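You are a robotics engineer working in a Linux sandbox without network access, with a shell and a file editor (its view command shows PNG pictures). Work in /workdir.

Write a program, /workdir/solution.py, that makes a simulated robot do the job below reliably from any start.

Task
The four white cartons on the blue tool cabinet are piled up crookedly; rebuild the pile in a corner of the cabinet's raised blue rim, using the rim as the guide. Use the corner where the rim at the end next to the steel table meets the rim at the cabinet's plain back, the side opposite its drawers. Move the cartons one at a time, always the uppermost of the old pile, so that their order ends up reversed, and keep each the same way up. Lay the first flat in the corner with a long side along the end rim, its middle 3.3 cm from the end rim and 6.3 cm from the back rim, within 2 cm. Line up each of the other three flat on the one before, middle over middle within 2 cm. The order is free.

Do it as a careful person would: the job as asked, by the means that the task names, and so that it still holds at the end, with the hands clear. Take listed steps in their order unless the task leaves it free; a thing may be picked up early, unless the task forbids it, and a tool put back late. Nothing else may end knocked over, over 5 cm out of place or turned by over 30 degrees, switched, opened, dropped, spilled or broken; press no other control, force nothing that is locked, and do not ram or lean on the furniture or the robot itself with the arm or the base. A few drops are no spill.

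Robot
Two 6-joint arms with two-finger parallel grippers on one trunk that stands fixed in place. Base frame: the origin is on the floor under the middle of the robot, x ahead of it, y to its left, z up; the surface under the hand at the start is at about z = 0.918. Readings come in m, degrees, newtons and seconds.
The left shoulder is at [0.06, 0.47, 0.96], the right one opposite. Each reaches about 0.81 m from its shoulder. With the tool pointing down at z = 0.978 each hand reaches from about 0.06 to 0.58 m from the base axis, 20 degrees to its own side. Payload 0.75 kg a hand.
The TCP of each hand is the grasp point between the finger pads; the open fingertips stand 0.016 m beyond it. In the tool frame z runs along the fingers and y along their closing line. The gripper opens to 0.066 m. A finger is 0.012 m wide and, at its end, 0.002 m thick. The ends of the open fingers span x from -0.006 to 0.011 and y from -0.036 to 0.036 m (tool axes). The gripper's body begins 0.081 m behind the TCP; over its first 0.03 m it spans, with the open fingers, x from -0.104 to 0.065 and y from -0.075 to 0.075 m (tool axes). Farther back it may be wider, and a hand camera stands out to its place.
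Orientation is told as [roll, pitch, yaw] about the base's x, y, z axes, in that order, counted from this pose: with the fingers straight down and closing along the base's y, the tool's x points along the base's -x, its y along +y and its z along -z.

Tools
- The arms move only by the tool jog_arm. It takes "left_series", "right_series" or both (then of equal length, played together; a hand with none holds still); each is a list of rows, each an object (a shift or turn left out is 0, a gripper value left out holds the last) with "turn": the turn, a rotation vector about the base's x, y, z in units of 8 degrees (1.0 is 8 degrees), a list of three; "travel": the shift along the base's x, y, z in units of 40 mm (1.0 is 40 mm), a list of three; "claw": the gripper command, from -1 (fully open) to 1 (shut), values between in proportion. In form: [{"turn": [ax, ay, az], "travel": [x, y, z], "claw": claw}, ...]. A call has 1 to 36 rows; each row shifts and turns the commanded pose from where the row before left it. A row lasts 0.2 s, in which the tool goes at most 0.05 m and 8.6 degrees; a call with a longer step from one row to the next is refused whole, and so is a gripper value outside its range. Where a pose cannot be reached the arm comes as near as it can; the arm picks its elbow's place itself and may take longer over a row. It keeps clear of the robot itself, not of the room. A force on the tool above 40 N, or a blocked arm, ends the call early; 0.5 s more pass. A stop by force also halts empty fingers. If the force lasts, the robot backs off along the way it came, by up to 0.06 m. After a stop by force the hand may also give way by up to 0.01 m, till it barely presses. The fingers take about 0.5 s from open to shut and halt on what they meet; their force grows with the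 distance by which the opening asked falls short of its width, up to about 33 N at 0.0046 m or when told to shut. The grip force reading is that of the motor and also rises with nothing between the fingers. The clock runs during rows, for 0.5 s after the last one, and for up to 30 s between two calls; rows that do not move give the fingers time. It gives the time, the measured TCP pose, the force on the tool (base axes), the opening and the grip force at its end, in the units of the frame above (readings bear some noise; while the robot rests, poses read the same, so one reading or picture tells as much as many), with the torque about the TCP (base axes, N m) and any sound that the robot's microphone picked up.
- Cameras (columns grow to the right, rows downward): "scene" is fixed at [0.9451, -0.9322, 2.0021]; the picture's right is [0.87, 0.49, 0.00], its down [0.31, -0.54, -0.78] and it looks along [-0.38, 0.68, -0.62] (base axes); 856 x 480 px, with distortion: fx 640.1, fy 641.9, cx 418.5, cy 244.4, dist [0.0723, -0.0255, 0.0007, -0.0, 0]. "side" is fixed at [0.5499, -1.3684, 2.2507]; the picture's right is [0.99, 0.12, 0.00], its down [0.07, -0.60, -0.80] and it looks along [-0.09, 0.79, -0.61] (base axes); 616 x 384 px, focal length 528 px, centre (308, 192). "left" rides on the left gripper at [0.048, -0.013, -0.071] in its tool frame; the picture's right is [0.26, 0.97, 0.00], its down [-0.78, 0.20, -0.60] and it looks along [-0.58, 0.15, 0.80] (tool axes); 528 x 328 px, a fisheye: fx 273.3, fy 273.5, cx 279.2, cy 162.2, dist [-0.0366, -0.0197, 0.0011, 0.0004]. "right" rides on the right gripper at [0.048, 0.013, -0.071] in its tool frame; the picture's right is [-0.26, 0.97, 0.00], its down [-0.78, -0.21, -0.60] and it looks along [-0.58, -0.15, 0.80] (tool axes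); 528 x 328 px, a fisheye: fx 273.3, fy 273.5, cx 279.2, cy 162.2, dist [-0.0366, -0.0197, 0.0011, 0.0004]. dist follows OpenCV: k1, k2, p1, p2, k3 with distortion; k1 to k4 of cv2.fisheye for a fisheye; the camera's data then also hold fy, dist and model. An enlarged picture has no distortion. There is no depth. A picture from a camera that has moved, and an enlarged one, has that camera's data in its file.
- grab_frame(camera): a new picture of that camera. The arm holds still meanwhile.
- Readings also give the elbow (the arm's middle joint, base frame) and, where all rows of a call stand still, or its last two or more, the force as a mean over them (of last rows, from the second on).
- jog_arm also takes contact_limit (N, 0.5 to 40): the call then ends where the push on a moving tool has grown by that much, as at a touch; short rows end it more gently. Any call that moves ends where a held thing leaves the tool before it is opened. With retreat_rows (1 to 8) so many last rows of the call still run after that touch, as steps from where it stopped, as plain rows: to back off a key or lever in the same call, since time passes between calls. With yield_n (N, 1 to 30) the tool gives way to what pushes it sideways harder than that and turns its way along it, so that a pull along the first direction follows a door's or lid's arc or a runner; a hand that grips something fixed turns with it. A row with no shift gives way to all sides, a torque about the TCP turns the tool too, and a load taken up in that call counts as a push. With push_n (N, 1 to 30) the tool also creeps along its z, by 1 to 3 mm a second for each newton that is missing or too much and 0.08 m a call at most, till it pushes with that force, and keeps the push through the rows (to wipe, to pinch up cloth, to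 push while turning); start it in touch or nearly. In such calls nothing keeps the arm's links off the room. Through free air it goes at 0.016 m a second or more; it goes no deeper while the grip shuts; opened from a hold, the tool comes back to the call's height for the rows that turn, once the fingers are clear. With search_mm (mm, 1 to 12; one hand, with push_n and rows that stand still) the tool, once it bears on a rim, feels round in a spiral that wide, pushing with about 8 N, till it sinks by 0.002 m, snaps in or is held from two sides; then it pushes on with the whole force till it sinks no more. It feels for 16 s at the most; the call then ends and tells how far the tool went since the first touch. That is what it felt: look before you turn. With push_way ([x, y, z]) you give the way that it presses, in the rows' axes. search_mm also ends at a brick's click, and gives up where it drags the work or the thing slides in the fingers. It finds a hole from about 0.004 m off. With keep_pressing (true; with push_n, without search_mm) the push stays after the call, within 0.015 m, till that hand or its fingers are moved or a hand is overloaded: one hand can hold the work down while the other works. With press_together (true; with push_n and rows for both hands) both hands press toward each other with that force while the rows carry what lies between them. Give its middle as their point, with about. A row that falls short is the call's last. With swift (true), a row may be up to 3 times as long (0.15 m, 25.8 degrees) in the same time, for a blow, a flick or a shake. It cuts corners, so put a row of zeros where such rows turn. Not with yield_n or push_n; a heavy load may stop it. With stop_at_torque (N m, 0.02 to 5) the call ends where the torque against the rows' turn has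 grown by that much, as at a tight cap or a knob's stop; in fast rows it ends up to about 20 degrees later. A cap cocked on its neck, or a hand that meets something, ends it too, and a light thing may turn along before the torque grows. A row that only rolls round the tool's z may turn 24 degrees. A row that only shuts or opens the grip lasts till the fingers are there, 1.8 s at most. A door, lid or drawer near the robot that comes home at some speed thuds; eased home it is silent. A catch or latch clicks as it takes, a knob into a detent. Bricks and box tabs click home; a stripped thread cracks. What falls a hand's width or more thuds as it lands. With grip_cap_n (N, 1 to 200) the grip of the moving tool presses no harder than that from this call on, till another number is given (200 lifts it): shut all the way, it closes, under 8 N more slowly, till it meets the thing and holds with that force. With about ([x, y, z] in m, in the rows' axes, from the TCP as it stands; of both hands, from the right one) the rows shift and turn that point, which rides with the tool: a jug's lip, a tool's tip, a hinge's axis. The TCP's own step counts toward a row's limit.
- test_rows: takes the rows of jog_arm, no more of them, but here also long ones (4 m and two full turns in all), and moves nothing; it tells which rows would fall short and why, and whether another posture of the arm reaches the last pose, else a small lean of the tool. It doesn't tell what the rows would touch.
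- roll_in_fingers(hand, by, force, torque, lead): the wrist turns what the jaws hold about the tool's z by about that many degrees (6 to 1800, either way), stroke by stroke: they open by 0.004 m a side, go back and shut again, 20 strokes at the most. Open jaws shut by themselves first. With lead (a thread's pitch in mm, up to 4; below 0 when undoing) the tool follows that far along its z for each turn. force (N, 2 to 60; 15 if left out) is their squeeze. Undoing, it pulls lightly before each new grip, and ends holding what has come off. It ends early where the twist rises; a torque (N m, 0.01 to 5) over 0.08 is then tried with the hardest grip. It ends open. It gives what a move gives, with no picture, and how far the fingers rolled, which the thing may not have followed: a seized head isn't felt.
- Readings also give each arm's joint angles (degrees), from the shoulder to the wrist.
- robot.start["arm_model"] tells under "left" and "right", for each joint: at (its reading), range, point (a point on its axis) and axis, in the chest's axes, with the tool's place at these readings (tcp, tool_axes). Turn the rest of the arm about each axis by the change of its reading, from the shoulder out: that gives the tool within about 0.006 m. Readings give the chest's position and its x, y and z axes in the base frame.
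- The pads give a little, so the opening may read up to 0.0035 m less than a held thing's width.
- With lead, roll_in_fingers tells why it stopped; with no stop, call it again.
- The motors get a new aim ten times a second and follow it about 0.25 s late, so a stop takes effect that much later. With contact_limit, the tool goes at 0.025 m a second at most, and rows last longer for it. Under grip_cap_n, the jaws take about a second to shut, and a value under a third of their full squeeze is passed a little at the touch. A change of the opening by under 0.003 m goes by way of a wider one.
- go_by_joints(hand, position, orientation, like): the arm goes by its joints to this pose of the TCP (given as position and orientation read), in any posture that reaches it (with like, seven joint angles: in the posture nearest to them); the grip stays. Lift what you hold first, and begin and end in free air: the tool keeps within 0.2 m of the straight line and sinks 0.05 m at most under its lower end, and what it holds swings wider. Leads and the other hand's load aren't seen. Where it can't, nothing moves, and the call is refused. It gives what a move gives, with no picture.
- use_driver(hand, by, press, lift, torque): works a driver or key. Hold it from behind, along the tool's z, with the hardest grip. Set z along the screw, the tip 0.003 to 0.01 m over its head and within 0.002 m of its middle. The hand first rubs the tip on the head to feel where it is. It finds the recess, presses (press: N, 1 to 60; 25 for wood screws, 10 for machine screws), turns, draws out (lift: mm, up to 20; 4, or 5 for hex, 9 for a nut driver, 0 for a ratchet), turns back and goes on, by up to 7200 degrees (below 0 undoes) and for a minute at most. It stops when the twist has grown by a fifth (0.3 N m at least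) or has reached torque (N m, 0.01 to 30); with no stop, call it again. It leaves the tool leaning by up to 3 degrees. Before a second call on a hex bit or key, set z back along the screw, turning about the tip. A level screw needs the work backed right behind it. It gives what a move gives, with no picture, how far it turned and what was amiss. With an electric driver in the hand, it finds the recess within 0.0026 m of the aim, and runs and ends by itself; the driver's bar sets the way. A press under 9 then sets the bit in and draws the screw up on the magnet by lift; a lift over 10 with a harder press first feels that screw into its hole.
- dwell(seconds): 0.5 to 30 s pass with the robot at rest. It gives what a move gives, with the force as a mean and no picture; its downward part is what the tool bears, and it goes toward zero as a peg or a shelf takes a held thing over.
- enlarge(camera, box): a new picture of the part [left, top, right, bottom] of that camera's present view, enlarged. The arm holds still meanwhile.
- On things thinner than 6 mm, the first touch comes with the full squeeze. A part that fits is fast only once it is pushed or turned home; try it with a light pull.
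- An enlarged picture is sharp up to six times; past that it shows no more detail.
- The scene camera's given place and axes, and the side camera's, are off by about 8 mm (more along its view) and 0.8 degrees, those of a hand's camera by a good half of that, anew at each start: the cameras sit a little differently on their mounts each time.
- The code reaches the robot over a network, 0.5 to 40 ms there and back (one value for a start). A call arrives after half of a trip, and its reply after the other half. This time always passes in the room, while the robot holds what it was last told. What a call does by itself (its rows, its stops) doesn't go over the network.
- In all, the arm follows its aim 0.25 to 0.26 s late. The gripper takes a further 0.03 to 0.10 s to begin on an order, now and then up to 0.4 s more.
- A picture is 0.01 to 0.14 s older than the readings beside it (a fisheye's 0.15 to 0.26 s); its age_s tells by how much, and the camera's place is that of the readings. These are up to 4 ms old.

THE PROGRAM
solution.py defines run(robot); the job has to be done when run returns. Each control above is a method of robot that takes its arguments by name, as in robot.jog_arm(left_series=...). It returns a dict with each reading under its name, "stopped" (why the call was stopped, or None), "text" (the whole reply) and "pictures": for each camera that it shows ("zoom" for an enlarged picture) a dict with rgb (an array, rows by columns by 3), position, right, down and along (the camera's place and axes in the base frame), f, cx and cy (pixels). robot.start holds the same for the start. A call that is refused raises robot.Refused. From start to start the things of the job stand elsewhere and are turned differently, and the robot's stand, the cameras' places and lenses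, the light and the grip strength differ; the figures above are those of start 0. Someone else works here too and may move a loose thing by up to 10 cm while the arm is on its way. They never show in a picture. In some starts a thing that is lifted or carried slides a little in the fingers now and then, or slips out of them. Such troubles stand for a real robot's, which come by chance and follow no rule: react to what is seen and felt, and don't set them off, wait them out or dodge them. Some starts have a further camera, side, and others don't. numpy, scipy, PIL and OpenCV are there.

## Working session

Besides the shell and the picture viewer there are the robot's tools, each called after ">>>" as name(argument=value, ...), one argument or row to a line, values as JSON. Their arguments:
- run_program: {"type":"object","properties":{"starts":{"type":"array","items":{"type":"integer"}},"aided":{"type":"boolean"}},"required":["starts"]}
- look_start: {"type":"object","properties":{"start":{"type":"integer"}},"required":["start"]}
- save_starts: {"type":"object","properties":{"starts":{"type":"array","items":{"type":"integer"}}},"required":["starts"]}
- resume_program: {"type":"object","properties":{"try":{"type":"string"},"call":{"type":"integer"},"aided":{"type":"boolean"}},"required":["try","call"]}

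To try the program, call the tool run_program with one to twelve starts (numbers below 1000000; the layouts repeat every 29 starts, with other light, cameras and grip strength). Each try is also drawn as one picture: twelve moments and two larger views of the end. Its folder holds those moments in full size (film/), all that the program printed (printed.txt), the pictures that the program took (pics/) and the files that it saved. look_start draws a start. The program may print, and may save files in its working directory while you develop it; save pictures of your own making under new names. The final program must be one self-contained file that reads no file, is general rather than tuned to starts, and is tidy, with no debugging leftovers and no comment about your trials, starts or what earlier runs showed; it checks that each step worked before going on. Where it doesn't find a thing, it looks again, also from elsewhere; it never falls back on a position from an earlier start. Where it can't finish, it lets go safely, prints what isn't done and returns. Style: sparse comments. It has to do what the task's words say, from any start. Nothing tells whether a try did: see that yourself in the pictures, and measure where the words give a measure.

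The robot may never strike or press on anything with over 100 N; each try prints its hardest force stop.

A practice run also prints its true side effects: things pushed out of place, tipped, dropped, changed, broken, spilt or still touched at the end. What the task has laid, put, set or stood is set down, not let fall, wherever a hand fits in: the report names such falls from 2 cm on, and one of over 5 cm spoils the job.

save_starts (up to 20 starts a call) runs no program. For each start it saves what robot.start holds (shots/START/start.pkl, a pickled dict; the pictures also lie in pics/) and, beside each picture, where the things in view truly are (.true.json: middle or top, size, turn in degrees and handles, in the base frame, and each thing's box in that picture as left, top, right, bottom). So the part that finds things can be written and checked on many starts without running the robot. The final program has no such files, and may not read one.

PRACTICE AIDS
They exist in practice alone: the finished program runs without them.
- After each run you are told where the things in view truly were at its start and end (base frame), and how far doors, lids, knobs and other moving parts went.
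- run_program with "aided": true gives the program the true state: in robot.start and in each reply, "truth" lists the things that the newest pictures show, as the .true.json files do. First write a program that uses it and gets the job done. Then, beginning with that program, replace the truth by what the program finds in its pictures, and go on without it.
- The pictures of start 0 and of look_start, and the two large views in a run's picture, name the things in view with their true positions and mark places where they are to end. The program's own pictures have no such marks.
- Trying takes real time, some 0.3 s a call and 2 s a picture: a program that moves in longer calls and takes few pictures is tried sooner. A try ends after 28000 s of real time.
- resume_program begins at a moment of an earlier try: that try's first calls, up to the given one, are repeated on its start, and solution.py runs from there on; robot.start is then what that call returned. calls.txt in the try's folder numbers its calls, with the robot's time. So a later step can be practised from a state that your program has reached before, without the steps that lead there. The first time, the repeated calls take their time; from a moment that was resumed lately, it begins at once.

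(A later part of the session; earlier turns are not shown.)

```bash
cd /workdir; cat src/p1_vision.py
```

```text
"""Restack four cartons in the rim corner of the tool cabinet.

A wire model of rim, cartons and fingers is fitted to the edges in the pictures. The fit steers the
fingers round each carton and the carton onto its place. What one arm cannot carry all the way is set
down where the other arm can take it.
"""
import contextlib
import itertools
from collections import Counter

import cv2
import numpy as np
from scipy.ndimage import gaussian_filter, grey_closing, map_coordinates
from scipy.spatial.transform import Rotation

CARTON = np.array([0.122, 0.060, 0.040])
MAT = np.array([0.442, 0.662])
MAT_Z = 0.89
RIM_WIDTH = 0.009
RIM_HEIGHT = 0.009
FROM_BACK_RIM = 0.063
FROM_END_RIM = 0.033

DEG = np.pi / 180
EX, EY, EZ = np.eye(3)
TOOL_DOWN = np.diag([-1.0, 1.0, -1.0])
HANDS = ("left", "right")

# Finger outline in the tool frame, y counted outward from the finger's inner face.
FINGER_TIP = np.array([0.0086, 0.0003, 0.016])
FINGER_TIP_FAR = np.array([-0.0015, 0.0, 0.016])
FINGER_BACK = np.array([0.0178, 0.0229, -0.032])
FINGER_ROOT_FAR = np.array([-0.0214, 0.0055, -0.040])
FINGER_HULL = np.array([[0.0095, 0.001, 0.017], [-0.0025, -0.0005, 0.017], [-0.035, 0.008, -0.075],
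                        [0.0190, 0.024, -0.032], [0.026, 0.032, -0.046], [0.026, 0.008, -0.046],
                        [0.020, 0.036, -0.075], [0.020, 0.008, -0.075]])

LIGHT_ON_DARK, ANY_EDGE, BLUE_EDGE = range(3)
BINS = 16


def turn(rotvec):
    return Rotation.from_rotvec(rotvec).as_matrix()


def rotvec(matrix):
    return Rotation.from_matrix(matrix).as_rotvec()


def norm(v):
    return np.linalg.norm(v, axis=-1)


def unit(v):
    return v / np.maximum(norm(v), 1e-12)[..., None]


def spread(metres, degrees):
    return np.r_[np.broadcast_to(metres, 3), np.broadcast_to(degrees, 3) * DEG]


class Frame:
    """A pose, given in its parent's frame or else in the room's."""

    def __init__(self, R=None, t=(0, 0, 0), parent=None):
        self.R = np.eye(3) if R is None else np.array(R, float)
        self.t = np.array(t, float)
        self.parent = parent

    def pose(self):
        if self.parent is None:
            return self.R, self.t
        R, t = self.parent.pose()
        return R @ self.R, R @ self.t + t

    def to_room(self, points):
        R, t = self.pose()
        return np.asarray(points) @ R.T + t

    def to_local(self, points):
        R, t = self.pose()
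        return (np.asarray(points) - t) @ R

    def attach(self, parent):
        R, t = self.pose()
        self.parent = parent
        if parent is not None:
            R, t = parent.pose()[0].T @ R, parent.to_local(t)
        self.R, self.t = R, t

    def rides_on(self, other):
        return self is other or (self.parent is not None and self.parent.rides_on(other))


class Box(Frame):
    def __init__(self, size, R=None, t=(0, 0, 0), parent=None):
        super().__init__(R, t, parent)
        self.half = np.array(size, float) / 2

    def blocks(self, eye, points, reach=1.0, grow=0.0):
        """Which of the sight lines from eye to points pass through the box."""
        start = self.to_local(eye)
        way = self.to_local(points) - start
        way = np.where(np.abs(way) < 1e-9, 1e-9, way)
        a, b = (-self.half - grow - start) / way, (self.half + grow - start) / way
        enter, leave = np.minimum(a, b).max(-1), np.maximum(a, b).min(-1)
        return (enter < leave) & (leave > 0) & (enter < reach)

    def distance(self, points):
        out = np.abs(self.to_local(points)) - self.half
        return norm(np.maximum(out, 0)) + np.minimum(out.max(-1), 0)

    def corners(self):
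        return self.to_room(np.array(list(itertools.product((-1, 1), repeat=3))) * self.half)


def box_edges(half, step):
    """Points along a box's edges with their direction, the normals of the two faces there and an edge number."""
    parts = []
    for axis, sa, sb in itertools.product(range(3), (-1, 1), (-1, 1)):
        along, na, nb = np.eye(3)[axis], sa * np.eye(3)[(axis + 1) % 3], sb * np.eye(3)[(axis + 2) % 3]
        count = max(2, int(2 * half[axis] / step))
        s = (np.arange(count) + 0.5) / count * 2 - 1
        points = (na + nb) * half + np.outer(s * (half[axis] - 0.001), along)
        parts.append([points] + [np.tile(v, (count, 1)) for v in (along, na, nb)] + [np.full(count, len(parts))])
    return [np.concatenate(column) for column in zip(*parts)]


CARTON_EDGES = box_edges(CARTON / 2, 0.002)
SPARSE_EDGES = box_edges(CARTON / 2, 0.019)


class Cabinet(Frame):
    """Origin in the middle of the mat; x runs from the plain back to the drawers, y away from the steel table."""

    def __init__(self, x, y, yaw):
        super().__init__(turn(EZ * yaw), (x, y, MAT_Z))
        self.rims = []
        for axis, sign in itertools.product((0, 1), (-1, 1)):
            size = np.r_[MAT + 2 * RIM_WIDTH, 2 * RIM_HEIGHT]
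            size[axis] = RIM_WIDTH
            self.rims.append(Box(size, t=np.eye(3)[axis] * sign * (MAT[axis] + RIM_WIDTH) / 2, parent=self))

    def over_mat(self, points, margin=0.0):
        return (np.abs(self.to_local(points)[..., :2]) < MAT / 2 + margin).all(-1)

    def rim_lines(self, eye, step=0.004):
        """The rim's outline from eye: near sides show against the mat, far sides against the room."""
        eye = self.to_local(eye)
        parts = []
        for axis, sign in itertools.product((0, 1), (-1, 1)):
            out, along = sign * np.eye(3)[axis], np.eye(3)[1 - axis]
            s = np.arange(-MAT[1 - axis] / 2 + step, MAT[1 - axis] / 2, step)
            beyond = eye @ out - MAT[axis] / 2
            lines = [(0.0, out)] if beyond > -0.3 * eye[2] else []
            lines += [(RIM_WIDTH, -out)] if beyond < 0 else []
            for offset, blue_side in lines:
                points = out * (MAT[axis] / 2 + offset) + EZ * RIM_HEIGHT + np.outer(s, along)
                parts.append([self.to_room(points), np.tile(self.R @ along, (len(s), 1)),
                              np.tile(self.R @ blue_side, (len(s), 1)), np.full(len(s), len(parts))])
        return [np.concatenate(column) for column in zip(*parts)]


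class View:
    """A picture together with the frame of the camera that took it."""

    def __init__(self, picture, camera):
        self.camera = camera
        self.focal = np.array([picture["f"], picture.get("fy", picture["f"])])
        self.centre = np.array([picture["cx"], picture["cy"]])
        self.model = picture.get("model")
        self.dist = np.array(picture.get("dist", np.zeros(5)))
        self.rgb = picture["rgb"]
        self.size = np.array(self.rgb.shape[1::-1])
        rgb = cv2.GaussianBlur(self.rgb.astype(np.float32), (0, 0), 0.8)
        self.grey = rgb.mean(2)
        balance = np.median((rgb[..., 2] + 2) / (rgb[..., 0] + 2))
        self.blue = rgb[..., 2] / np.clip(balance, 0.9, 1.4) - rgb[..., 0]
        self.hidden = np.zeros(self.grey.shape, np.uint8)
        self.screens = []
        self._maps = None

    def project(self, points):
        p = self.camera.to_local(points)
        k = self.dist
        if self.model == "fisheye":
            side = np.maximum(norm(p[..., :2]), 1e-9)
            angle = np.arctan2(side, p[..., 2])
            valid = angle < 1.1
            a2 = np.minimum(angle, 1.5) ** 2
            xy = p[..., :2] * (angle * (1 + a2 * (k[0] + a2 * (k[1] + a2 * (k[2] + a2 * k[3])))) / side)[..., None]
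        else:
            xy = p[..., :2] / np.maximum(p[..., 2:], 1e-3)
            r2 = (xy ** 2).sum(-1)
            valid = (p[..., 2] > 0.01) & (r2 < 2.5)
            r2 = np.minimum(r2, 2.5)
            x, y = xy[..., 0], xy[..., 1]
            skew = np.stack([2 * k[2] * x * y + k[3] * (r2 + 2 * x * x), k[2] * (r2 + 2 * y * y) + 2 * k[3] * x * y], -1)
            xy = xy * (1 + r2 * (k[0] + r2 * (k[1] + r2 * k[4])))[..., None] + skew
        return xy * self.focal + self.centre - 0.5, valid

    def pixel(self, uv):
        return tuple(np.clip(np.rint(uv[..., i]), 0, self.size[i] - 1).astype(int) for i in (1, 0))

    def in_picture(self, uv, margin=3):
        return ((uv > margin) & (uv < self.size - 1 - margin)).all(-1)

    def sees(self, points, boxes=()):
        uv, valid = self.project(points)
        valid &= self.in_picture(uv) & (self.hidden[self.pixel(uv)] == 0)
        eye = self.camera.pose()[1]
        for box in (*boxes, *self.screens):
            valid &= ~box.blocks(eye, points, 0.999)
        return uv, valid

    def hide_fingers(self, tool, gap):
        for side in (-1, 1):
            hull = (FINGER_HULL + EY * gap / 2) * [1, side, 1]
            s = np.linspace(0, 1, 12)[:, None]
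            for a, b, c in itertools.combinations(hull, 3):
                outline = np.concatenate([a + s * (b - a), b + s * (c - b), c + s * (a - c)])
                uv = self.project(tool.to_room(outline))[0]
                cv2.fillPoly(self.hidden, [np.rint(uv).astype(np.int32)], 1)
        self.hidden = cv2.dilate(self.hidden, np.ones((3, 3), np.uint8))
        self._maps = None

    def edge_maps(self):
        """Distance to the nearest edge pixel, for each kind of edge and each direction."""
        if self._maps is None:
            level = cv2.GaussianBlur(self.grey, (0, 0), 2.0) + 25
            self._maps = np.empty((3, BINS) + self.grey.shape, np.uint8)
            for kind, image, least in ((LIGHT_ON_DARK, self.grey, 0.05), (ANY_EDGE, self.grey, 0.014),
                                       (BLUE_EDGE, self.blue, 0.02)):
                gx, gy = (cv2.Sobel(image, cv2.CV_32F, i, 1 - i) / 8 for i in (1, 0))
                ridge = cv2.Canny((gx * 64).astype(np.int16), (gy * 64).astype(np.int16), 32, 32, L2gradient=True)
                rows, cols = np.nonzero((ridge > 0) & (np.hypot(gx, gy) > least * level) & (self.hidden == 0))
                angle = np.arctan2(gy[rows, cols], gx[rows, cols]) * BINS / (2 * np.pi)
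                period = BINS // 2 if kind == ANY_EDGE else BINS
                for b in range(period):
                    near = np.abs((angle - b + period / 2) % period - period / 2) < 0.9
                    mask = np.ones(image.shape, np.uint8)
                    mask[rows[near], cols[near]] = 0
                    self._maps[kind, b::period] = 3 * np.minimum(cv2.distanceTransform(mask, cv2.DIST_L2, 5), 85)
        return self._maps

    def edge_distance(self, uv, normal, kind):
        direction = np.rint(np.arctan2(normal[..., 1], normal[..., 0]) * BINS / (2 * np.pi)).astype(int) % BINS
        return self.edge_maps()[(kind, direction) + self.pixel(uv)] / np.float32(3)

    def edge_offsets(self, uv, normal, kind, reach):
        """Offset along each normal to the best edge within reach pixels, and that edge's strength from 0 to 1."""
        steps = np.arange(-np.ceil(reach.max()) - 2, np.ceil(reach.max()) + 2.1, 0.5)
        along = normal[:, ::-1] * [1, -1]
        at = (uv[:, None, None] + steps[None, :, None, None] * normal[:, None, None]
              + np.array([-1.5, 0, 1.5])[None, None, :, None] * along[:, None, None])
        grey, blue = (map_coordinates(image, [at[..., 1], at[..., 0]], order=1, mode="nearest").mean(2)
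                      for image in (self.grey, self.blue))
        profile = np.where((kind == BLUE_EDGE)[:, None], blue, grey)
        slope = (profile[:, 4:] - profile[:, :-4]) / 2
        slope = np.where((kind == ANY_EDGE)[:, None], np.abs(slope), slope)
        contrast = slope / (grey[:, 2:-2] + 25) / np.array([0.05, 0.014, 0.02])[kind][:, None]
        steps = steps[3:-3]
        before, here, after = slope[:, :-2], slope[:, 1:-1], slope[:, 2:]
        contrast = np.where((here >= before) & (here > after) & (contrast[:, 1:-1] > 0.6), contrast[:, 1:-1], 0)
        merit = np.sqrt(contrast) * np.exp(-(steps / reach[:, None]) ** 2) * (np.abs(steps) <= reach[:, None])
        best = (np.arange(len(uv)), merit.argmax(1))
        bend = np.maximum(2 * here[best] - before[best] - after[best], 1e-6)
        offset = steps[best[1]] + np.clip(0.25 * (after[best] - before[best]) / bend, -0.25, 0.25)
        return offset, np.where(merit[best] > 0, np.minimum(contrast[best] / 1.5, 1), 0)


class Samples:
    """Points on the model's edges that one view should show, thinned to a few pixels apart."""

    def __init__(self, view, owner, points, along, inward, kind, line, error, boxes=()):
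        uv, keep = view.sees(points, boxes)
        slope = np.stack([view.project(points + 1e-5 * e)[0] - uv for e in np.eye(3)], -1) / 1e-5
        normal = unit(np.einsum("nij,nj->ni", slope, along))[:, ::-1] * [1, -1]
        normal *= np.where(np.einsum("ni,nij,nj->n", normal, slope, inward) < 0, -1, 1)[:, None]
        gap = np.minimum(np.r_[0, norm(np.diff(uv, axis=0))], 50)
        keep &= np.diff(np.cumsum(gap) // 5, prepend=-1) > 0
        self.view, self.owner = view, owner
        self.points, self.uv, self.slope, self.normal = points[keep], uv[keep], slope[keep], normal[keep]
        self.kind, self.line = np.broadcast_to(kind, len(points))[keep], line[keep]
        self.scale = view.focal[0] / norm(self.points - view.camera.pose()[1])
        self.sigma = np.hypot(0.6, error * self.scale)
        # Errors along one edge go together, so a long edge counts for less than its samples.
        self.weight = 1 / np.sqrt(1 + np.bincount(self.line, minlength=1)[self.line] / 6)

    def jacobian(self, frames):
        J = np.zeros((len(self.uv), 2, 6 * len(frames)))
        for i, frame in enumerate(frames):
            sign = int(self.owner.rides_on(frame)) - int(self.view.camera.rides_on(frame))
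            if sign:
                axes = np.eye(3) if frame.parent is None else frame.parent.pose()[0]
                lever = (self.points - frame.pose()[1])[:, None]
                J[..., 6 * i:6 * i + 6] = sign * np.concatenate(
                    [self.slope @ axes, np.cross(lever, self.slope) @ axes], -1)
        return J


def carton_edges(view, R, centres, edges, cabinet, others):
    """For a carton at each centre: its edge points, their inward direction and kind, and which of them face the camera."""
    eye = view.camera.pose()[1]
    local, _, na, nb = (column @ R.T for column in edges[:4])
    points = centres[..., None, :] + local
    way = points - eye
    fa, fb = (-(unit(way) * n).sum(-1) for n in (na, nb))
    outline = np.minimum(fa, fb) < 0
    shown = np.where(outline, np.maximum(fa, fb) > 0, np.minimum(fa, fb) > 0.05)
    behind = eye + way * ((cabinet.t[2] - eye[2]) / np.minimum(way[..., 2:], -1e-6))
    on_dark = outline & cabinet.over_mat(behind, -0.005)
    for other in others:
        on_dark &= ~other.blocks(eye, points, np.inf, 0.002)
    return points, -np.where((fa > fb)[..., None], nb, na), np.where(on_dark, LIGHT_ON_DARK, ANY_EDGE), shown


def shrunk(boxes):
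    return [Box(2 * box.half - 0.002, *box.pose()) for box in boxes]


def carton_samples(view, carton, cabinet, others):
    R, centre = carton.pose()
    points, inward, kind, shown = carton_edges(view, R, centre, CARTON_EDGES, cabinet, others)
    return Samples(view, carton, points[shown], CARTON_EDGES[1][shown] @ R.T, inward[shown], kind[shown],
                   CARTON_EDGES[4][shown], 0.0004, shrunk(others) + cabinet.rims)


def scene_samples(views, cabinet, cartons):
    found = []
    for view in views:
        points, along, blue_side, line = cabinet.rim_lines(view.camera.pose()[1])
        found.append(Samples(view, cabinet, points, along, blue_side, BLUE_EDGE, line, 0.0008, cartons))
        found += [carton_samples(view, c, cabinet, [o for o in cartons if o is not c]) for c in cartons]
    return [s for s in found if len(s.uv)]


def finger_samples(view, tool, gap):
    s = np.linspace(0.04, 0.96, 40)[:, None]
    parts = []
    for side in (-1, 1):
        for a, b, outward in ((FINGER_TIP, FINGER_BACK, EX + EY), (FINGER_TIP_FAR, FINGER_ROOT_FAR, -EX),
                              (FINGER_TIP, FINGER_TIP_FAR, EZ)):
            parts.append([(a + s * (b - a) + EY * gap / 2) * [1, side, 1], np.tile((b - a) * [1, side, 1], (len(s), 1)),
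                          np.tile(outward * [1, side, 1], (len(s), 1)), np.full(len(s), len(parts))])
    points, along, outward, line = (np.concatenate(column) for column in zip(*parts))
    R = tool.pose()[0]
    return [Samples(view, tool, tool.to_room(points), along @ R.T, outward @ R.T, LIGHT_ON_DARK, line, 0.0002)]


class Fit:
    """Moves frames, each within its spread, till the model's edges lie on those in the pictures."""

    def __init__(self, sampler, spreads):
        self.sampler = sampler
        self.frames = list(spreads)
        self.sigma = np.maximum(np.concatenate([spreads[f] for f in self.frames]), 1e-7)
        self.origin = [(f.R.copy(), f.t.copy()) for f in self.frames]
        self.x = np.zeros(len(self.sigma))
        self.covariance = np.eye(len(self.sigma))
        self.matches = []

    def apply(self, x):
        self.x = x
        for frame, (R, t), step in zip(self.frames, self.origin, (x * self.sigma).reshape(-1, 6)):
            frame.R, frame.t = turn(step[3:]) @ R, t + step[:3]
        return self

    def search(self, tries=40, width=24.0, seed=0):
        """Coarse alignment from many random starts; gives the distinct outcomes, best first."""
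        samples = self.sampler()
        size = len(self.x)
        if not samples:
            return [self.x]
        J = [(s.jacobian(self.frames) * self.sigma).astype(np.float32) for s in samples]
        across = [np.einsum("ni,nij->nj", s.normal, j) for s, j in zip(samples, J)]
        X = np.random.default_rng(seed).normal(size=(tries, size)) * min(1.0, width / 24)
        X[0] = 0
        for w in np.geomspace(width, 2.5, 10):
            H, g, score = np.tile(np.eye(size), (tries, 1, 1)), -(X + self.x), 0.0
            for s, j, a in zip(samples, J, across):
                uv = s.uv + (j @ X.T).transpose(2, 0, 1)
                d, ahead, behind = (s.view.edge_distance(uv + k * 1.5 * s.normal, s.normal, s.kind) for k in (0, 1, -1))
                trust = s.weight * np.where(s.kind == ANY_EDGE, 0.4, 1) * s.view.in_picture(uv, 0)
                pull = trust / (1 + (d / w) ** 2) ** 2 / (w / 2) ** 2
                H += (a.T * pull[:, None]) @ a
                g += (pull * d * np.clip((behind - ahead) / 3, -1, 1)) @ a
                score += (trust / (1 + (d / (1.5 + s.sigma)) ** 2)).sum(1)
            X += np.linalg.solve(H, g[..., None])[..., 0]
        X += self.x
        everything = np.concatenate(across)
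        best = []
        for x in X[np.argsort(0.5 * (X ** 2).sum(1) - score)]:
            if all(np.percentile(np.abs(everything @ (x - other)), 90) > 3 for other in best):
                best.append(x)
        return best

    def refine(self, reaches=(6, 4, 3, 2.5)):
        size = len(self.x)
        for reach in reaches:
            samples = self.sampler()
            if not samples:
                self.matches = []
                return self
            J = np.concatenate([np.einsum("ni,nij->nj", s.normal, s.jacobian(self.frames)) for s in samples]) * self.sigma
            found = [s.view.edge_offsets(s.uv, s.normal, s.kind, reach + s.sigma) for s in samples]
            offset, strength = (np.concatenate(column) for column in zip(*found))
            sigma = np.concatenate([s.sigma for s in samples])
            trust = strength * np.concatenate([s.weight for s in samples])
            step = np.zeros(size)
            for slack in (reach / 2, reach / 4, 0.0, 0.0):
                width = np.hypot(sigma, slack)
                weight = trust / (1 + ((offset - J @ step) / (1.5 * width)) ** 2) ** 2 / width ** 2
                H = np.eye(size) + (J.T * weight) @ J
                step = np.linalg.solve(H, J.T @ (weight * offset) - self.x)
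            self.apply(self.x + step)
        self.covariance = np.linalg.inv(H)
        hit = (np.abs(offset - J @ step) < 0.5 + 1.5 * sigma) * strength
        self.matches = list(zip(samples, np.split(hit, np.cumsum([len(s.uv) for s in samples])[:-1])))
        return self

    def merit(self):
        gain = sum((s.weight * np.where(s.kind == ANY_EDGE, 0.6 * (hit - 0.2), hit - 0.4)).sum() for s, hit in self.matches)
        return gain - 0.5 * (self.x ** 2).sum()

    def solve(self, tries=40, keep=3, width=24.0):
        outcomes = []
        for x in self.search(tries, width)[:keep]:
            self.apply(x).apply(self.search(4, 8.0)[0]).refine((5, 3))
            outcomes.append((self.merit(), self.x))
        return self.apply(max(outcomes, key=lambda o: o[0])[1]).refine((3, 2.5))

    def support(self, owner, view=None):
        """Share of an object's edges in sight that were found, and how many samples that rests on."""
        parts = [(s.weight * np.where(s.kind == ANY_EDGE, 0.5, 1), hit) for s, hit in self.matches
                 if s.owner is owner and view in (None, s.view)]
        total = sum(w.sum() for w, _ in parts)
        return (sum(w @ hit for w, hit in parts) / total if total else 0.0), sum(len(w) for w, _ in parts)

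    def doubt(self, frame):
        i = 6 * self.frames.index(frame)
        return np.sqrt(np.diag(self.covariance)[i:i + 6]) * self.sigma[i:i + 6]


def grid(*axes):
    return np.stack(np.meshgrid(*axes, indexing="ij"), -1).reshape(-1, len(axes))


def surface(size, centre=(0, 0, 0), step=0.02):
    points = grid(*[np.linspace(-1, 1, 2 + int(side / step)) for side in size])
    return points[np.abs(points).max(1) > 0.999] * size / 2 + centre


def edge_match(view, points, along, inward, kind, slack, boxes=()):
    """How well each model point lies on a like edge (0 to 1) given slack metres, and whether it is in sight."""
    uv, seen = view.sees(points, boxes)
    normal = unit(view.project(points + 1e-4 * along)[0] - uv)[..., ::-1] * [1, -1]
    normal *= np.where(((view.project(points + 1e-4 * inward)[0] - uv) * normal).sum(-1) < 0, -1, 1)[..., None]
    width = 1 + slack * view.focal[0] / norm(points - view.camera.pose()[1])
    return 1 / (1 + (view.edge_distance(uv, normal, kind) / width) ** 2), seen


def guess_cabinet(views):
    """The pose, with the back toward the robot, at which the rim's outline lies best on blue edges."""
    best = (-np.inf, None)
    for step, shifts, yaws in ((0.03, grid(np.arange(0.3, 0.9, 0.03), np.arange(-0.5, 0.8, 0.03)), np.arange(-30, 31, 6)),
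                               (0.01, grid(*[np.arange(-0.04, 0.041, 0.01)] * 2), np.arange(-6, 7, 2))):
        x, y, yaw = best[1] or (0, 0, 0)
        for angle in yaw + yaws * DEG:
            cabinet = Cabinet(0, 0, angle)
            points, along, blue_side, _ = cabinet.rim_lines(EZ, 0.05)
            points = points + np.c_[shifts + [x, y], np.zeros(len(shifts))][:, None]
            score = sum(np.multiply(*edge_match(view, points, along, blue_side, BLUE_EDGE, step / 2)).sum(1) for view in views)
            best = max(best, (score.max(), (*(shifts[score.argmax()] + [x, y]), angle)), key=lambda b: b[0])
        best = (-np.inf, best[1])
    return Cabinet(*best[1])


def light_level(view, cabinet):
    """The grey above which a pixel is not mat."""
    points = cabinet.to_room(np.c_[grid(*[np.linspace(-0.48, 0.48, 25)] * 2) * MAT, np.zeros(625)])
    uv, seen = view.sees(points)
    return 1.35 * np.median(view.grey[view.pixel(uv[seen])]) + 15 if seen.any() else 0.0


UPRIGHT, ON_SIDE, ON_END = np.eye(3), turn(EX * np.pi / 2), turn(EY * np.pi / 2)
FLAT_LIES = (UPRIGHT, ON_SIDE, ON_END)
LEANING_LIES = [turn(axis * angle * DEG) @ lie
                for axis, lie in ((EX, UPRIGHT), (EY, UPRIGHT), (EY, ON_SIDE)) for angle in (22, 45, 68)]


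def up_axis(R):
    """The carton's own axis that points most nearly up."""
    i = np.abs(R[2]).argmax()
    return np.eye(3)[i] * np.sign(R[2, i])


def tilt_of(R):
    return np.arccos(min(1.0, np.abs(R[2]).max()))


def levelled(R):
    return turn(unit(np.cross(R @ up_axis(R), EZ)) * tilt_of(R)) @ R


def half_height(R):
    return np.abs(R[2]) @ CARTON / 2


def freedom(carton, metres, degrees):
    """The spread of a carton at rest: one that lies flat can only slide and swivel."""
    if tilt_of(carton.R) < 0.1 * DEG:
        return spread((metres, metres, 0), (0, 0, degrees))
    return spread(metres, degrees)


def guess_carton(views, cabinet, others, lie, floor, spots, step, count):
    """The likeliest distinct poses for one more carton that lies like this at the height of floor, over these spots."""
    centres = np.c_[spots, np.full(len(spots), floor + half_height(lie))]
    centres = centres[cabinet.over_mat(centres, 0.01)]
    for other in others:
        centres = centres[other.distance(centres) > 0.012]
    core = grid(*[(-0.009, 0.009)] * 3)
    in_sight = np.zeros(len(centres), bool)
    light = np.ones(len(centres), bool)
    for view in views:
        uv, seen = view.sees(centres[:, None] + core, others)
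        in_sight |= seen.any(1)
        light &= (seen & (view.grey[view.pixel(uv)] < light_level(view, cabinet))).mean(1) < 0.6
    centres = centres[in_sight & light]
    if not len(centres):
        return []
    yaws = np.arange(0, 180, 7.5) * DEG if tilt_of(lie) < DEG else np.arange(0, 360, 12) * DEG
    scores = np.zeros((len(yaws), len(centres)))
    for score, yaw in zip(scores, yaws):
        R = turn(EZ * yaw) @ lie
        for view in views:
            points, inward, kind, shown = carton_edges(view, R, centres, SPARSE_EDGES, cabinet, others)
            match, seen = edge_match(view, points, SPARSE_EDGES[1] @ R.T, inward, kind, step / 3, shrunk(others))
            score += (shown * seen * np.where(kind == ANY_EDGE, 0.7 * (match - 0.25), match - 0.3)).sum(1)
    found = []
    while len(found) < count and scores.max() > 0:
        i, j = np.unravel_index(scores.argmax(), scores.shape)
        found.append(Box(CARTON, turn(EZ * yaws[i]) @ lie, centres[j]))
        scores[np.outer(np.abs(np.sin(yaws - yaws[i])) < 0.2, norm(centres - centres[j]) < 0.015)] = 0
    return found


def fit_carton(views, cabinet, others, guesses, free=False):
    """Each guess refined, as (merit, support, carton), best first."""
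    outcomes = []
    for guess in guesses:
        carton = Box(CARTON, guess.R, guess.t)
        fit = Fit(lambda: [s for s in (carton_samples(v, carton, cabinet, others) for v in views) if len(s.uv)],
                  {carton: spread(0.005, 8) if free else freedom(carton, 0.006, 6)})
        fit.apply(fit.search(8, 12.0)[0]).refine((5, 3, 2.5))
        outcomes.append((fit.merit(), fit.support(carton)[0], carton))
    return sorted(outcomes, key=lambda o: -o[0])


def around(centre, radius, step):
    offsets = grid(*[np.arange(-radius, radius + step / 2, step)] * 2)
    return centre[:2] + offsets[norm(offsets) <= radius + step / 2]


def find_cartons(views, cabinet, others, lie, floor, spots, step, count=3):
    return fit_carton(views, cabinet, others, guess_carton(views, cabinet, others, lie, floor, spots, step, count))


def find_under(views, cabinet, others, top):
    """The pile from this carton down."""
    pile = [top]
    while pile[-1].t[2] > MAT_Z + CARTON[2]:
        guess = Box(CARTON, pile[-1].R, pile[-1].t - EZ * CARTON[2])
        found = find_cartons(views, cabinet, others + pile, UPRIGHT, guess.t[2] - CARTON[2] / 2,
                             around(guess.t, 0.024, 0.004), 0.004, 5)
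        pile.append(max([(0.0, 0.0, guess), *found], key=lambda f: f[0] - (norm(f[2].t[:2] - top.t[:2]) / 0.02) ** 2)[2])
    return pile


def labels(views, carton, others):
    """The print on each long side in sight, as a unit vector; read backward, it is the print upside down."""
    x, z = np.meshgrid(np.linspace(-0.042, 0.042, 57), np.linspace(-0.014, 0.014, 29))
    for view, side in itertools.product(views, (-1, 1)):
        points = carton.to_room(np.stack([side * x, np.full_like(x, side * CARTON[1] / 2), z], -1))
        uv, seen = view.sees(points, shrunk(others))
        if side * unit(carton.to_local(view.camera.pose()[1]))[1] > 0.25 and seen.mean() > 0.9:
            grey = map_coordinates(view.grey, [uv[..., 1], uv[..., 0]], order=1, mode="nearest")
            ink = gaussian_filter(grey_closing(grey, (13, 3)) - grey, (1.5, 2.5)).ravel()
            yield unit(ink - ink.mean())
```

```bash
cd /workdir; cat src/p2_arm.py src/p3_scene.py
```

```text
SHOULDERS = {"left": np.array([0.06, 0.47, 0.96]), "right": np.array([0.06, -0.47, 0.96])}
UPPER_ARM, FOREARM, WRIST = 0.3059, 0.3, 0.2
# Joint order: base turn, upper arm from upright, elbow bend, wrist roll, wrist bend, tool roll.
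PLAN_LIMITS = np.array([[-150, -60, 20, -150, 12, -160], [150, 76, 150, 150, 121, 160]]) * DEG
AIM_LIMITS = np.array([[-172, -88, 12, -172, -100, -172], [172, 80, 162, 172, 124, 172]]) * DEG
# How far the joints may be from their readings, followed by the spread of the shoulder's place.
OFFSET_SPREAD = np.r_[np.array([0.9, 0.15, 0.15, 2.3, 1.1, 2.0]) * DEG, spread((0.01, 0.01, 0.003), 0.4)]
OPEN_GAP = 0.066
PAD = np.array([0.0035, 0.0, 0.016])
# Sizes and middles of the finger rail, the hand camera, the housing opposite it and the wrist.
HAND_PARTS = (((0.07, 0.152, 0.045), (0, 0, -0.0925)), ((0.036, 0.056, 0.034), (0.048, 0, -0.083)),
              ((0.09, 0.056, 0.055), (-0.075, 0, -0.1025)), ((0.074, 0.074, 0.115), (0, 0, -0.1675)))


class Trouble(Exception):
    """A step went wrong; the job can go on after a new look."""


class Halt(Exception):
    """The job cannot go on."""


def about(axis, angles):
    angles = np.asarray(angles, float)
    return turn(np.outer(angles.ravel(), axis)).reshape(angles.shape + (3, 3))


def limited(vector, length):
    return unit(vector) * min(norm(vector), length)


def joint_angles(hand, R, t):
    wrist = t - WRIST * R[..., 2] - SHOULDERS[hand]
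    bend = np.arccos(np.clip((norm(wrist) ** 2 - UPPER_ARM ** 2 - FOREARM ** 2) / (2 * UPPER_ARM * FOREARM), -1, 1))
    base = np.arctan2(wrist[..., 1], wrist[..., 0])
    lift = (np.arctan2(norm(wrist[..., :2]), wrist[..., 2])
            - np.arctan2(FOREARM * np.sin(bend), UPPER_ARM + FOREARM * np.cos(bend)))
    M = np.swapaxes(about(EZ, base) @ about(EY, lift + bend), -1, -2) @ R
    return np.stack([base, lift, bend, np.arctan2(M[..., 1, 2], M[..., 0, 2]), np.arccos(np.clip(M[..., 2, 2], -1, 1)),
                     np.arctan2(M[..., 2, 1], -M[..., 2, 0])], -1)


def links(hand, q):
    """Axes and far end of the upper arm, the forearm and the tool."""
    q = np.moveaxis(q, -1, 0)
    upper = about(EZ, q[0]) @ about(EY, q[1])
    fore = upper @ about(EY, q[2])
    tool = fore @ about(EZ, q[3]) @ about(EY, q[4]) @ about(EZ, q[5])
    elbow = SHOULDERS[hand] + UPPER_ARM * upper[..., 2]
    wrist = elbow + FOREARM * fore[..., 2]
    return (upper, elbow), (fore, wrist), (tool, wrist + WRIST * tool[..., 2])


def joint_room(q):
    return np.minimum(q - PLAN_LIMITS[0], PLAN_LIMITS[1] - q).min(-1)


def friction_lag(q):
    """How far each joint trails its aim while it turns; at the shoulder this grows with the reach."""
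    reach = np.abs(UPPER_ARM * np.sin(q[..., 1]) + FOREARM * np.sin(q[..., 1] + q[..., 2]))
    return np.stack(np.broadcast_arrays(0.1, 0.2 + 2.1 * reach, 0.3, 0.12, 0.2, 0.1), -1) * DEG


def paced(q, rows):
    """A path of joint angles resampled row by row, with a soft start and stop; rows is what each step may take."""
    effort = np.r_[0, np.cumsum(np.maximum(rows, np.abs(np.diff(q, axis=0)).max(1) / (8 * DEG)))]
    count = int(effort[-1] + min(effort[-1], 2)) + 1
    speed = np.minimum(1, np.minimum(np.arange(count) + 0.5, count - 0.5 - np.arange(count)) / 2)
    times = np.r_[0, np.cumsum(speed)] / speed.sum() * effort[-1]
    return np.stack([np.interp(times, effort, column) for column in q.T], -1)


def with_lead(q):
    """Aims that run ahead of each joint by what friction holds it back, and ease off at the end."""
    aims, sense = [], np.zeros(6)
    for i, lag in enumerate(friction_lag(q)):
        ahead = q[i:] - q[i]
        clear = np.abs(ahead) > 0.2 * lag
        sense = np.where(clear.any(0), np.sign(ahead[clear.argmax(0), range(6)]), sense)
        aims.append(q[i] + sense * lag)
    return np.array([*aims, aims[-1], q[-1]])


def camera_frame(picture):
    axes = np.array([picture["right"], picture["down"], picture["along"]]).T
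    return Frame(turn(rotvec(axes)), picture["position"])


class Arm:
    """One arm. Its tool frame is where the pictures put the tool, which is not quite where the motors do."""

    def __init__(self, robot, hand):
        self.robot, self.hand = robot, hand
        self.tool = Frame()
        self.sightings = {}
        self.offsets = np.zeros(6)
        self.rest = Frame()
        self.mount = None
        self.load = None
        self.read(robot.start)
        self.aim = self.reading

    def read(self, reply):
        R = Rotation.from_euler("xyz", reply[self.hand + "_orientation"], degrees=True).as_matrix() @ TOOL_DOWN
        self.reading = Frame(R, reply[self.hand + "_position"])
        self.q = joint_angles(self.hand, self.reading.R, self.reading.t)
        self.gap = reply[self.hand + "_finger_gap"]
        self.tool.R, self.tool.t = self.pose_at(self.q)

    def pose_at(self, q):
        R, t = links(self.hand, q + self.offsets)[2]
        return self.rest.R @ R, t + self.rest.t

    def joints_for(self, R, t):
        return joint_angles(self.hand, self.rest.R.T @ R, t - self.rest.t) - self.offsets

    def accept_tool(self):
        """Explains the tool poses seen so far by offsets of the joints, and keeps what is left of the latest."""
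        R, t = links(self.hand, self.q + 1e-5 * np.eye(6))[2]
        slopes = np.c_[t - self.reading.t, rotvec(R @ self.reading.R.T)].T / 1e-5
        seen = np.r_[self.tool.t - self.reading.t, rotvec(self.tool.R @ self.reading.R.T)]
        self.sightings[tuple(np.rint(self.q / 0.4))] = np.c_[slopes, np.eye(6), seen] / spread(0.002, 0.35)[:, None]
        rows = np.concatenate([*self.sightings.values(), np.c_[np.diag(1 / OFFSET_SPREAD), np.zeros(12)]])
        self.offsets = np.linalg.lstsq(rows[:, :-1], rows[:, -1], rcond=None)[0][:6]
        R, t = links(self.hand, self.q + self.offsets)[2]
        self.rest = Frame(self.tool.R @ R.T, self.tool.t - t)

    def boxes(self):
        R, t = self.tool.pose()
        fingers = [((0.03, 0.02, 0.097), (0, side * (self.gap / 2 + 0.01), -0.0325)) for side in (-1, 1)]
        parts = [Box(size, R, t + R @ centre) for size, centre in (*fingers, *HAND_PARTS)]
        return parts + [Box((0.08, 0.08, 0.36), axes, end - 0.15 * axes[:, 2]) for axes, end in links(self.hand, self.q)[:2]]

    def holds(self):
        return self.gap > CARTON[2] - 0.008

    def check(self, reply):
        self.read(reply)
        if reply["stopped"]:
            self.aim = self.reading
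            raise Trouble(f"the {self.hand} arm was {reply['stopped']}")
        if self.load is not None and not self.holds():
            raise Trouble("a carton has left the fingers")

    def jog(self, rows):
        for first in range(0, len(rows), 36):
            self.check(self.robot.jog_arm(**{self.hand + "_series": rows[first:first + 36]}))

    def path(self, poses):
        """Close-set joint angles from here through the poses."""
        stops = [self.q] + [self.joints_for(pose.R, pose.t) for pose in poses]
        steps = (np.linspace(a, b, 3 + int(np.abs(b - a).max() / (1.5 * DEG)))[1:] for a, b in zip(stops, stops[1:]))
        return np.concatenate([[self.q], *steps])

    def follow(self, poses, pace=0.035):
        """Goes through the poses at pace metres a row, keeping the present sag of the arm under its aim."""
        sag = Frame(turn(limited(rotvec(self.aim.R @ self.reading.R.T), 4 * DEG)), limited(self.aim.t - self.reading.t, 0.025))
        q = self.path(poses)
        q = with_lead(paced(q, norm(np.diff(self.pose_at(q)[1], axis=0)) / pace))
        rows = []
        for R, t in zip(*links(self.hand, np.clip(q, *AIM_LIMITS))[2]):
            aim = Frame(sag.R @ R, t + sag.t)
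            shift, swing = (aim.t - self.aim.t) / 0.04, rotvec(aim.R @ self.aim.R.T) / (8 * DEG)
            parts = 1 + int(max(norm(shift) / 1.2, norm(swing) / 1.05))
            rows += [{"travel": (shift / parts).tolist(), "turn": (swing / parts).tolist()}] * parts
            self.aim = aim
        self.jog(rows)

    def shift(self, by, pace):
        self.follow([Frame(self.tool.R, self.tool.t + by)], pace)

    def settle(self, pose, tolerance, tries=3):
        for _ in range(tries):
            if norm(pose.t - self.tool.t) < tolerance and norm(rotvec(pose.R @ self.tool.R.T)) < 1.5 * DEG:
                break
            self.follow([pose], 0.012)

    def centre_on(self, carton, axis, tolerance):
        """Brings the pads over the carton's middle plane, if it can by the base joint, which has the least friction."""
        across, shoulder = carton.R @ axis, SHOULDERS[self.hand]
        for _ in range(4):
            pad = self.tool.to_room(PAD)
            off, lever = (pad - carton.t) @ across, np.cross(EZ, pad - shoulder) @ across
            if abs(off) < tolerance:
                break
            if abs(lever) > 0.15:
                swing = turn(EZ * -off / lever)
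                self.follow([Frame(swing @ self.tool.R, shoulder + swing @ (self.tool.t - shoulder))])
            else:
                self.shift(-off * across, 0.012)

    def set_claw(self, claw):
        self.jog([{"claw": claw}] * 4)

    def let_go(self):
        carton, self.load = self.load, None
        carton.attach(None)
        return carton

    def look(self):
        self.check(self.robot.dwell(seconds=0.5))
        picture = self.robot.grab_frame(camera=self.hand)["pictures"][self.hand]
        mount = self.mount
        if mount is None:
            mount = camera_frame(picture)
            mount.attach(self.reading)
        view = View(picture, Frame(mount.R, mount.t, self.tool))
        if self.mount is not None:
            view.hide_fingers(self.tool, self.gap)
        return view

    def calibrate(self):
        """Places the hand camera by the outline of the open fingers; gives the view, or None if they don't show well."""
        view = self.look()
        fit = Fit(lambda: finger_samples(view, self.tool, self.gap), {view.camera: spread(0.0045, 0.4)}).solve()
        share, count = fit.support(self.tool)
        if share < 0.7 or count < 20:
            return None
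        self.mount = Frame(view.camera.R, view.camera.t)
        view.hide_fingers(self.tool, self.gap)
        return view


def rests_on(upper, lower):
    return upper.t[2] > lower.t[2] + 0.015 and lower.distance(np.r_[upper.t[:2], lower.t[2]]) < 0.01


class Scene:
    """Where the cabinet and the cartons are, kept up from the pictures."""

    def __init__(self, robot, arms):
        self.robot, self.arms = robot, arms
        self.names = [name for name in ("scene", "side") if name in robot.start["pictures"]]
        self.wide = {}
        self.cabinet = None
        self.order = []
        self.lost = []
        self.label = None

    @property
    def cartons(self):
        return [carton for carton in self.order if carton not in self.lost]

    def others(self, carton):
        return [other for other in self.cartons if other is not carton]

    def cover(self, carton):
        return [other for other in self.others(carton) if other.parent is None and rests_on(other, carton)]

    def corner(self, level=0):
        place = (FROM_BACK_RIM - MAT[0] / 2, FROM_END_RIM - MAT[1] / 2, (level + 0.5) * CARTON[2])
        return Box(CARTON, self.cabinet.R, self.cabinet.to_room(place))

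    def obstacles(self, but=None):
        """What the hands have to keep clear of; the space over the steel table counts as taken."""
        if not self.order:
            return [Box((1.0, 3.0, 2.14), t=(0.77, 0, 0))]
        body = Box((*(MAT + 2 * RIM_WIDTH), 1.0), t=(0, 0, -0.5), parent=self.cabinet)
        table = [Box((1.0, 1.0, 1.0), t=(0.5 - MAT[0] / 2, -0.5 - beyond - MAT[1] / 2, height - 0.5), parent=self.cabinet)
                 for beyond, height in ((0.08, 0.06), (0.22, 0.32))]
        return [body, *table, *self.cabinet.rims, *self.others(but)]

    def fixed_view(self, picture, camera):
        view = View(picture, camera)
        view.screens = [box for arm in self.arms for box in arm.boxes()]
        return view

    def close_ups(self, centre, radius=0.13):
        views = []
        for name, wide in self.wide.items():
            uv, valid = wide.project(centre)
            if valid and wide.in_picture(uv):
                zoom = np.clip(wide.size[1] / 2 * norm(centre - wide.camera.t) / (radius * wide.focal[1]), 1, 6)
                size = np.ceil(wide.size / zoom)
                corner = np.clip(np.rint(uv - size / 2), 0, wide.size - size)
                box = [int(v) for v in (*corner, *(corner + size))]
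                picture = self.robot.enlarge(camera=name, box=box)["pictures"]["zoom"]
                views.append(self.fixed_view(picture, Frame(parent=wide.camera)))
        return views

    def fit(self, views, spreads):
        shaky = {view.camera: spread(0.0015, 0.05) for view in views
                 if any(view.camera.parent is wide.camera for wide in self.wide.values())}
        return Fit(lambda: scene_samples(views, self.cabinet, self.cartons), {**shaky, **spreads})

    def survey(self, extra):
        """Finds the cabinet and the old pile, and ties the cameras to them."""
        self.order = []
        for name in self.names:
            picture = self.robot.grab_frame(camera=name)["pictures"][name]
            self.wide[name] = self.fixed_view(picture, camera_frame(picture))
        wide = list(self.wide.values())
        self.cabinet = guess_cabinet(wide + extra)
        cameras = {**{view.camera: spread(0.008, 0.6) for view in wide}, **{view.camera: spread(0.01, 3.5) for view in extra}}
        fit = self.fit(wide + extra, {self.cabinet: spread((0.02, 0.02, 0), (0, 0, 2)), **cameras}).solve()
        if fit.support(self.cabinet)[0] < 0.5:
            return False
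        self.order, close = self.find_pile(wide + extra, extra, 4, {camera: spread(0.004, 0.3) for camera in cameras})
        prints = [label for carton in self.order for label in labels(close, carton, self.others(carton))]
        if prints:
            self.label = unit(sum(prints) - sum(prints)[::-1])
        return bool(self.order)

    def find_pile(self, views, extra, count, cameras):
        """A pile of so many cartons not yet accounted for, uppermost first, and the views that show it best."""
        known = self.cartons
        tops = find_cartons(views, self.cabinet, known, UPRIGHT, MAT_Z + (count - 1) * CARTON[2],
                            around(self.cabinet.t, 0.4, 0.01), 0.01, 6)
        if not tops or tops[0][1] < 0.4:
            return [], []
        pile = [tops[0][2]]
        close = self.close_ups(pile[0].t - EZ * (count - 1) * CARTON[2] / 2)

        def fit(metres, degrees):
            return Fit(lambda: scene_samples(views + close, self.cabinet, known + pile),
                       {**{view.camera: spread(0.0015, 0.05) for view in close}, **cameras,
                        **{carton: freedom(carton, metres, degrees) for carton in pile}})

        fit(0.004, 3).solve(12, 2, 12.0)
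        pile = find_under(close + extra, self.cabinet, known, pile[0])
        final = fit(0.003, 2).refine()
        shares = [final.support(carton)[0] for carton in pile]
        return (pile, close) if shares[0] > 0.55 and np.mean(shares[1:]) > 0.45 else ([], [])

    def find_single(self, views, extra):
        """A carton not yet accounted for, lying any way on the mat or flat on another, and the views that show it best."""
        known = self.cartons
        places = [(lie, MAT_Z, around(self.cabinet.t, 0.4, 0.01)) for lie in (*FLAT_LIES, *LEANING_LIES)]
        places += [(lie, carton.t[2] + half_height(carton.R), around(carton.t, 0.06, 0.01))
                   for carton in known if not self.cover(carton) for lie in FLAT_LIES]
        found = sorted((outcome for place in places for outcome in find_cartons(views, self.cabinet, known, *place, 0.01, 2)),
                       key=lambda outcome: -outcome[0])
        for _ in range(2):
            if not found:
                break
            centre = found[0][2].t
            guesses = [carton for _, _, carton in found if norm(carton.t - centre) < 0.07][:6]
            found = [outcome for outcome in found if norm(outcome[2].t - centre) >= 0.07]
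            close = self.close_ups(centre) + extra
            flat = fit_carton(close, self.cabinet, known, [guess for guess in guesses if tilt_of(guess.R) < DEG])
            free = [(merit - 2 - 0.1 * abs(merit), share, carton)
                    for merit, share, carton in fit_carton(close, self.cabinet, known, guesses, free=True)]
            merit, share, carton = max(flat + free, key=lambda outcome: outcome[0])
            if share > 0.55 and merit > 4:
                return [carton], close
        return [], []

    def read_label(self, carton, views):
        """Turns the carton's frame over if its print shows that it lies the other way up."""
        if self.label is not None:
            scores = [label @ self.label for label in labels(views, carton, self.others(carton))]
            if max(scores, key=abs, default=0) < -0.25:
                carton.R = carton.R @ turn(EX * np.pi)

    def confirm(self, carton, views):
        """Whether a carton at rest still shows where it was, as far as it is in sight."""
        fit = self.fit(views, {carton: freedom(carton, 0.006, 5)}).solve(20, 3, 20.0)
        shares = [share for share, count in (fit.support(carton, view) for view in views) if count >= 15]
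        if max(shares, default=0) < 0.55:
            fit.apply(0 * fit.x)
        return max(shares, default=1) >= 0.55

    def search(self, extra):
        """Checks each carton from the top down and finds those that are not where they were."""
        views = self.close_ups(self.cabinet.t, 0.3) + extra
        for carton in sorted(self.cartons, key=lambda c: -c.t[2]):
            if not self.confirm(carton, views) and not self.cover(carton):
                self.lost.append(carton)
        while self.lost:
            piles = (self.find_pile(views, extra, count, {}) for count in range(len(self.lost), 1, -1))
            found, close = next((pile for pile in piles if pile[0]), None) or self.find_single(views, extra)
            if not found:
                return False
            owners = min(itertools.permutations(self.lost, len(found)),
                         key=lambda lost: sum(norm(a.t - b.t) ** 2 for a, b in zip(lost, found)))
            for carton, pose in zip(owners, found):
                overturned = pose.R[:, 2] @ carton.R[:, 2] < 0
                carton.R, carton.t = pose.R @ turn(EX * np.pi * overturned), pose.t
                self.lost.remove(carton)
            for carton in owners:
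                self.read_label(carton, close)
        return True

    def place_tool(self, arm, view):
        """Fixes a tool from afar, by the rim."""
        fit = self.fit([view], {arm.tool: spread((0.018, 0.018, 0.008), 3.5)}).solve(120, 4, 40.0)
        share, count = fit.support(self.cabinet)
        if share < 0.5 or count < 20:
            fit.apply(0 * fit.x)
            return False
        arm.accept_tool()
        return True

    def watch(self, arm, carton, rough=True, close_ups=False):
        """Fixes the tool and a carton at rest against each other with the hand camera."""
        views = [arm.look()] + (self.close_ups(carton.t) if close_ups else [])
        beside = {other: freedom(other, 0.001, 0.7) for other in self.others(carton) if close_ups}
        for metres, degrees, tries, width in ((0.003, 1.0, 12, 12.0), (0.007, 2.0, 40, 24.0), (0.012, 3.5, 100, 36.0))[rough:]:
            fit = self.fit(views, {arm.tool: spread(metres, degrees), carton: freedom(carton, metres / 2, degrees), **beside})
            fit.solve(tries, 3, width)
            (share, count), (rim, rim_count) = (fit.support(thing, views[0]) for thing in (carton, self.cabinet))
            if share > 0.6 and count >= 12 and (rim > 0.4 or rim_count < 25):
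                arm.accept_tool()
                if close_ups:
                    self.read_label(carton, views)
                return
            fit.apply(0 * fit.x)
        raise Trouble("a carton is not where it was")

    def watch_load(self, arm, close_ups=False):
        """Fixes the held carton in the tool, however it has slid, and the tool in the room."""
        views = [arm.look()] + (self.close_ups(arm.load.pose()[1] - EZ * 0.03) if close_ups else [])
        for metres, degrees, tries in ((0.005, 5, 40), (0.012, 15, 120)):
            fit = Fit(lambda: [carton_samples(views[0], arm.load, self.cabinet, self.others(arm.load))],
                      {arm.load: spread((metres, 0.001, metres), (2, degrees, 2))}).solve(tries)
            share, count = fit.support(arm.load)
            if share > 0.6 and count >= 10:
                break
            fit.apply(0 * fit.x)
        else:
            raise Trouble("the carton is not seen between the fingers")
        self.fit(views, {arm.tool: spread(0.005, 1.5), arm.load: spread(0.001, 0.5)}).solve(20, 2, 20.0)
        arm.accept_tool()
```

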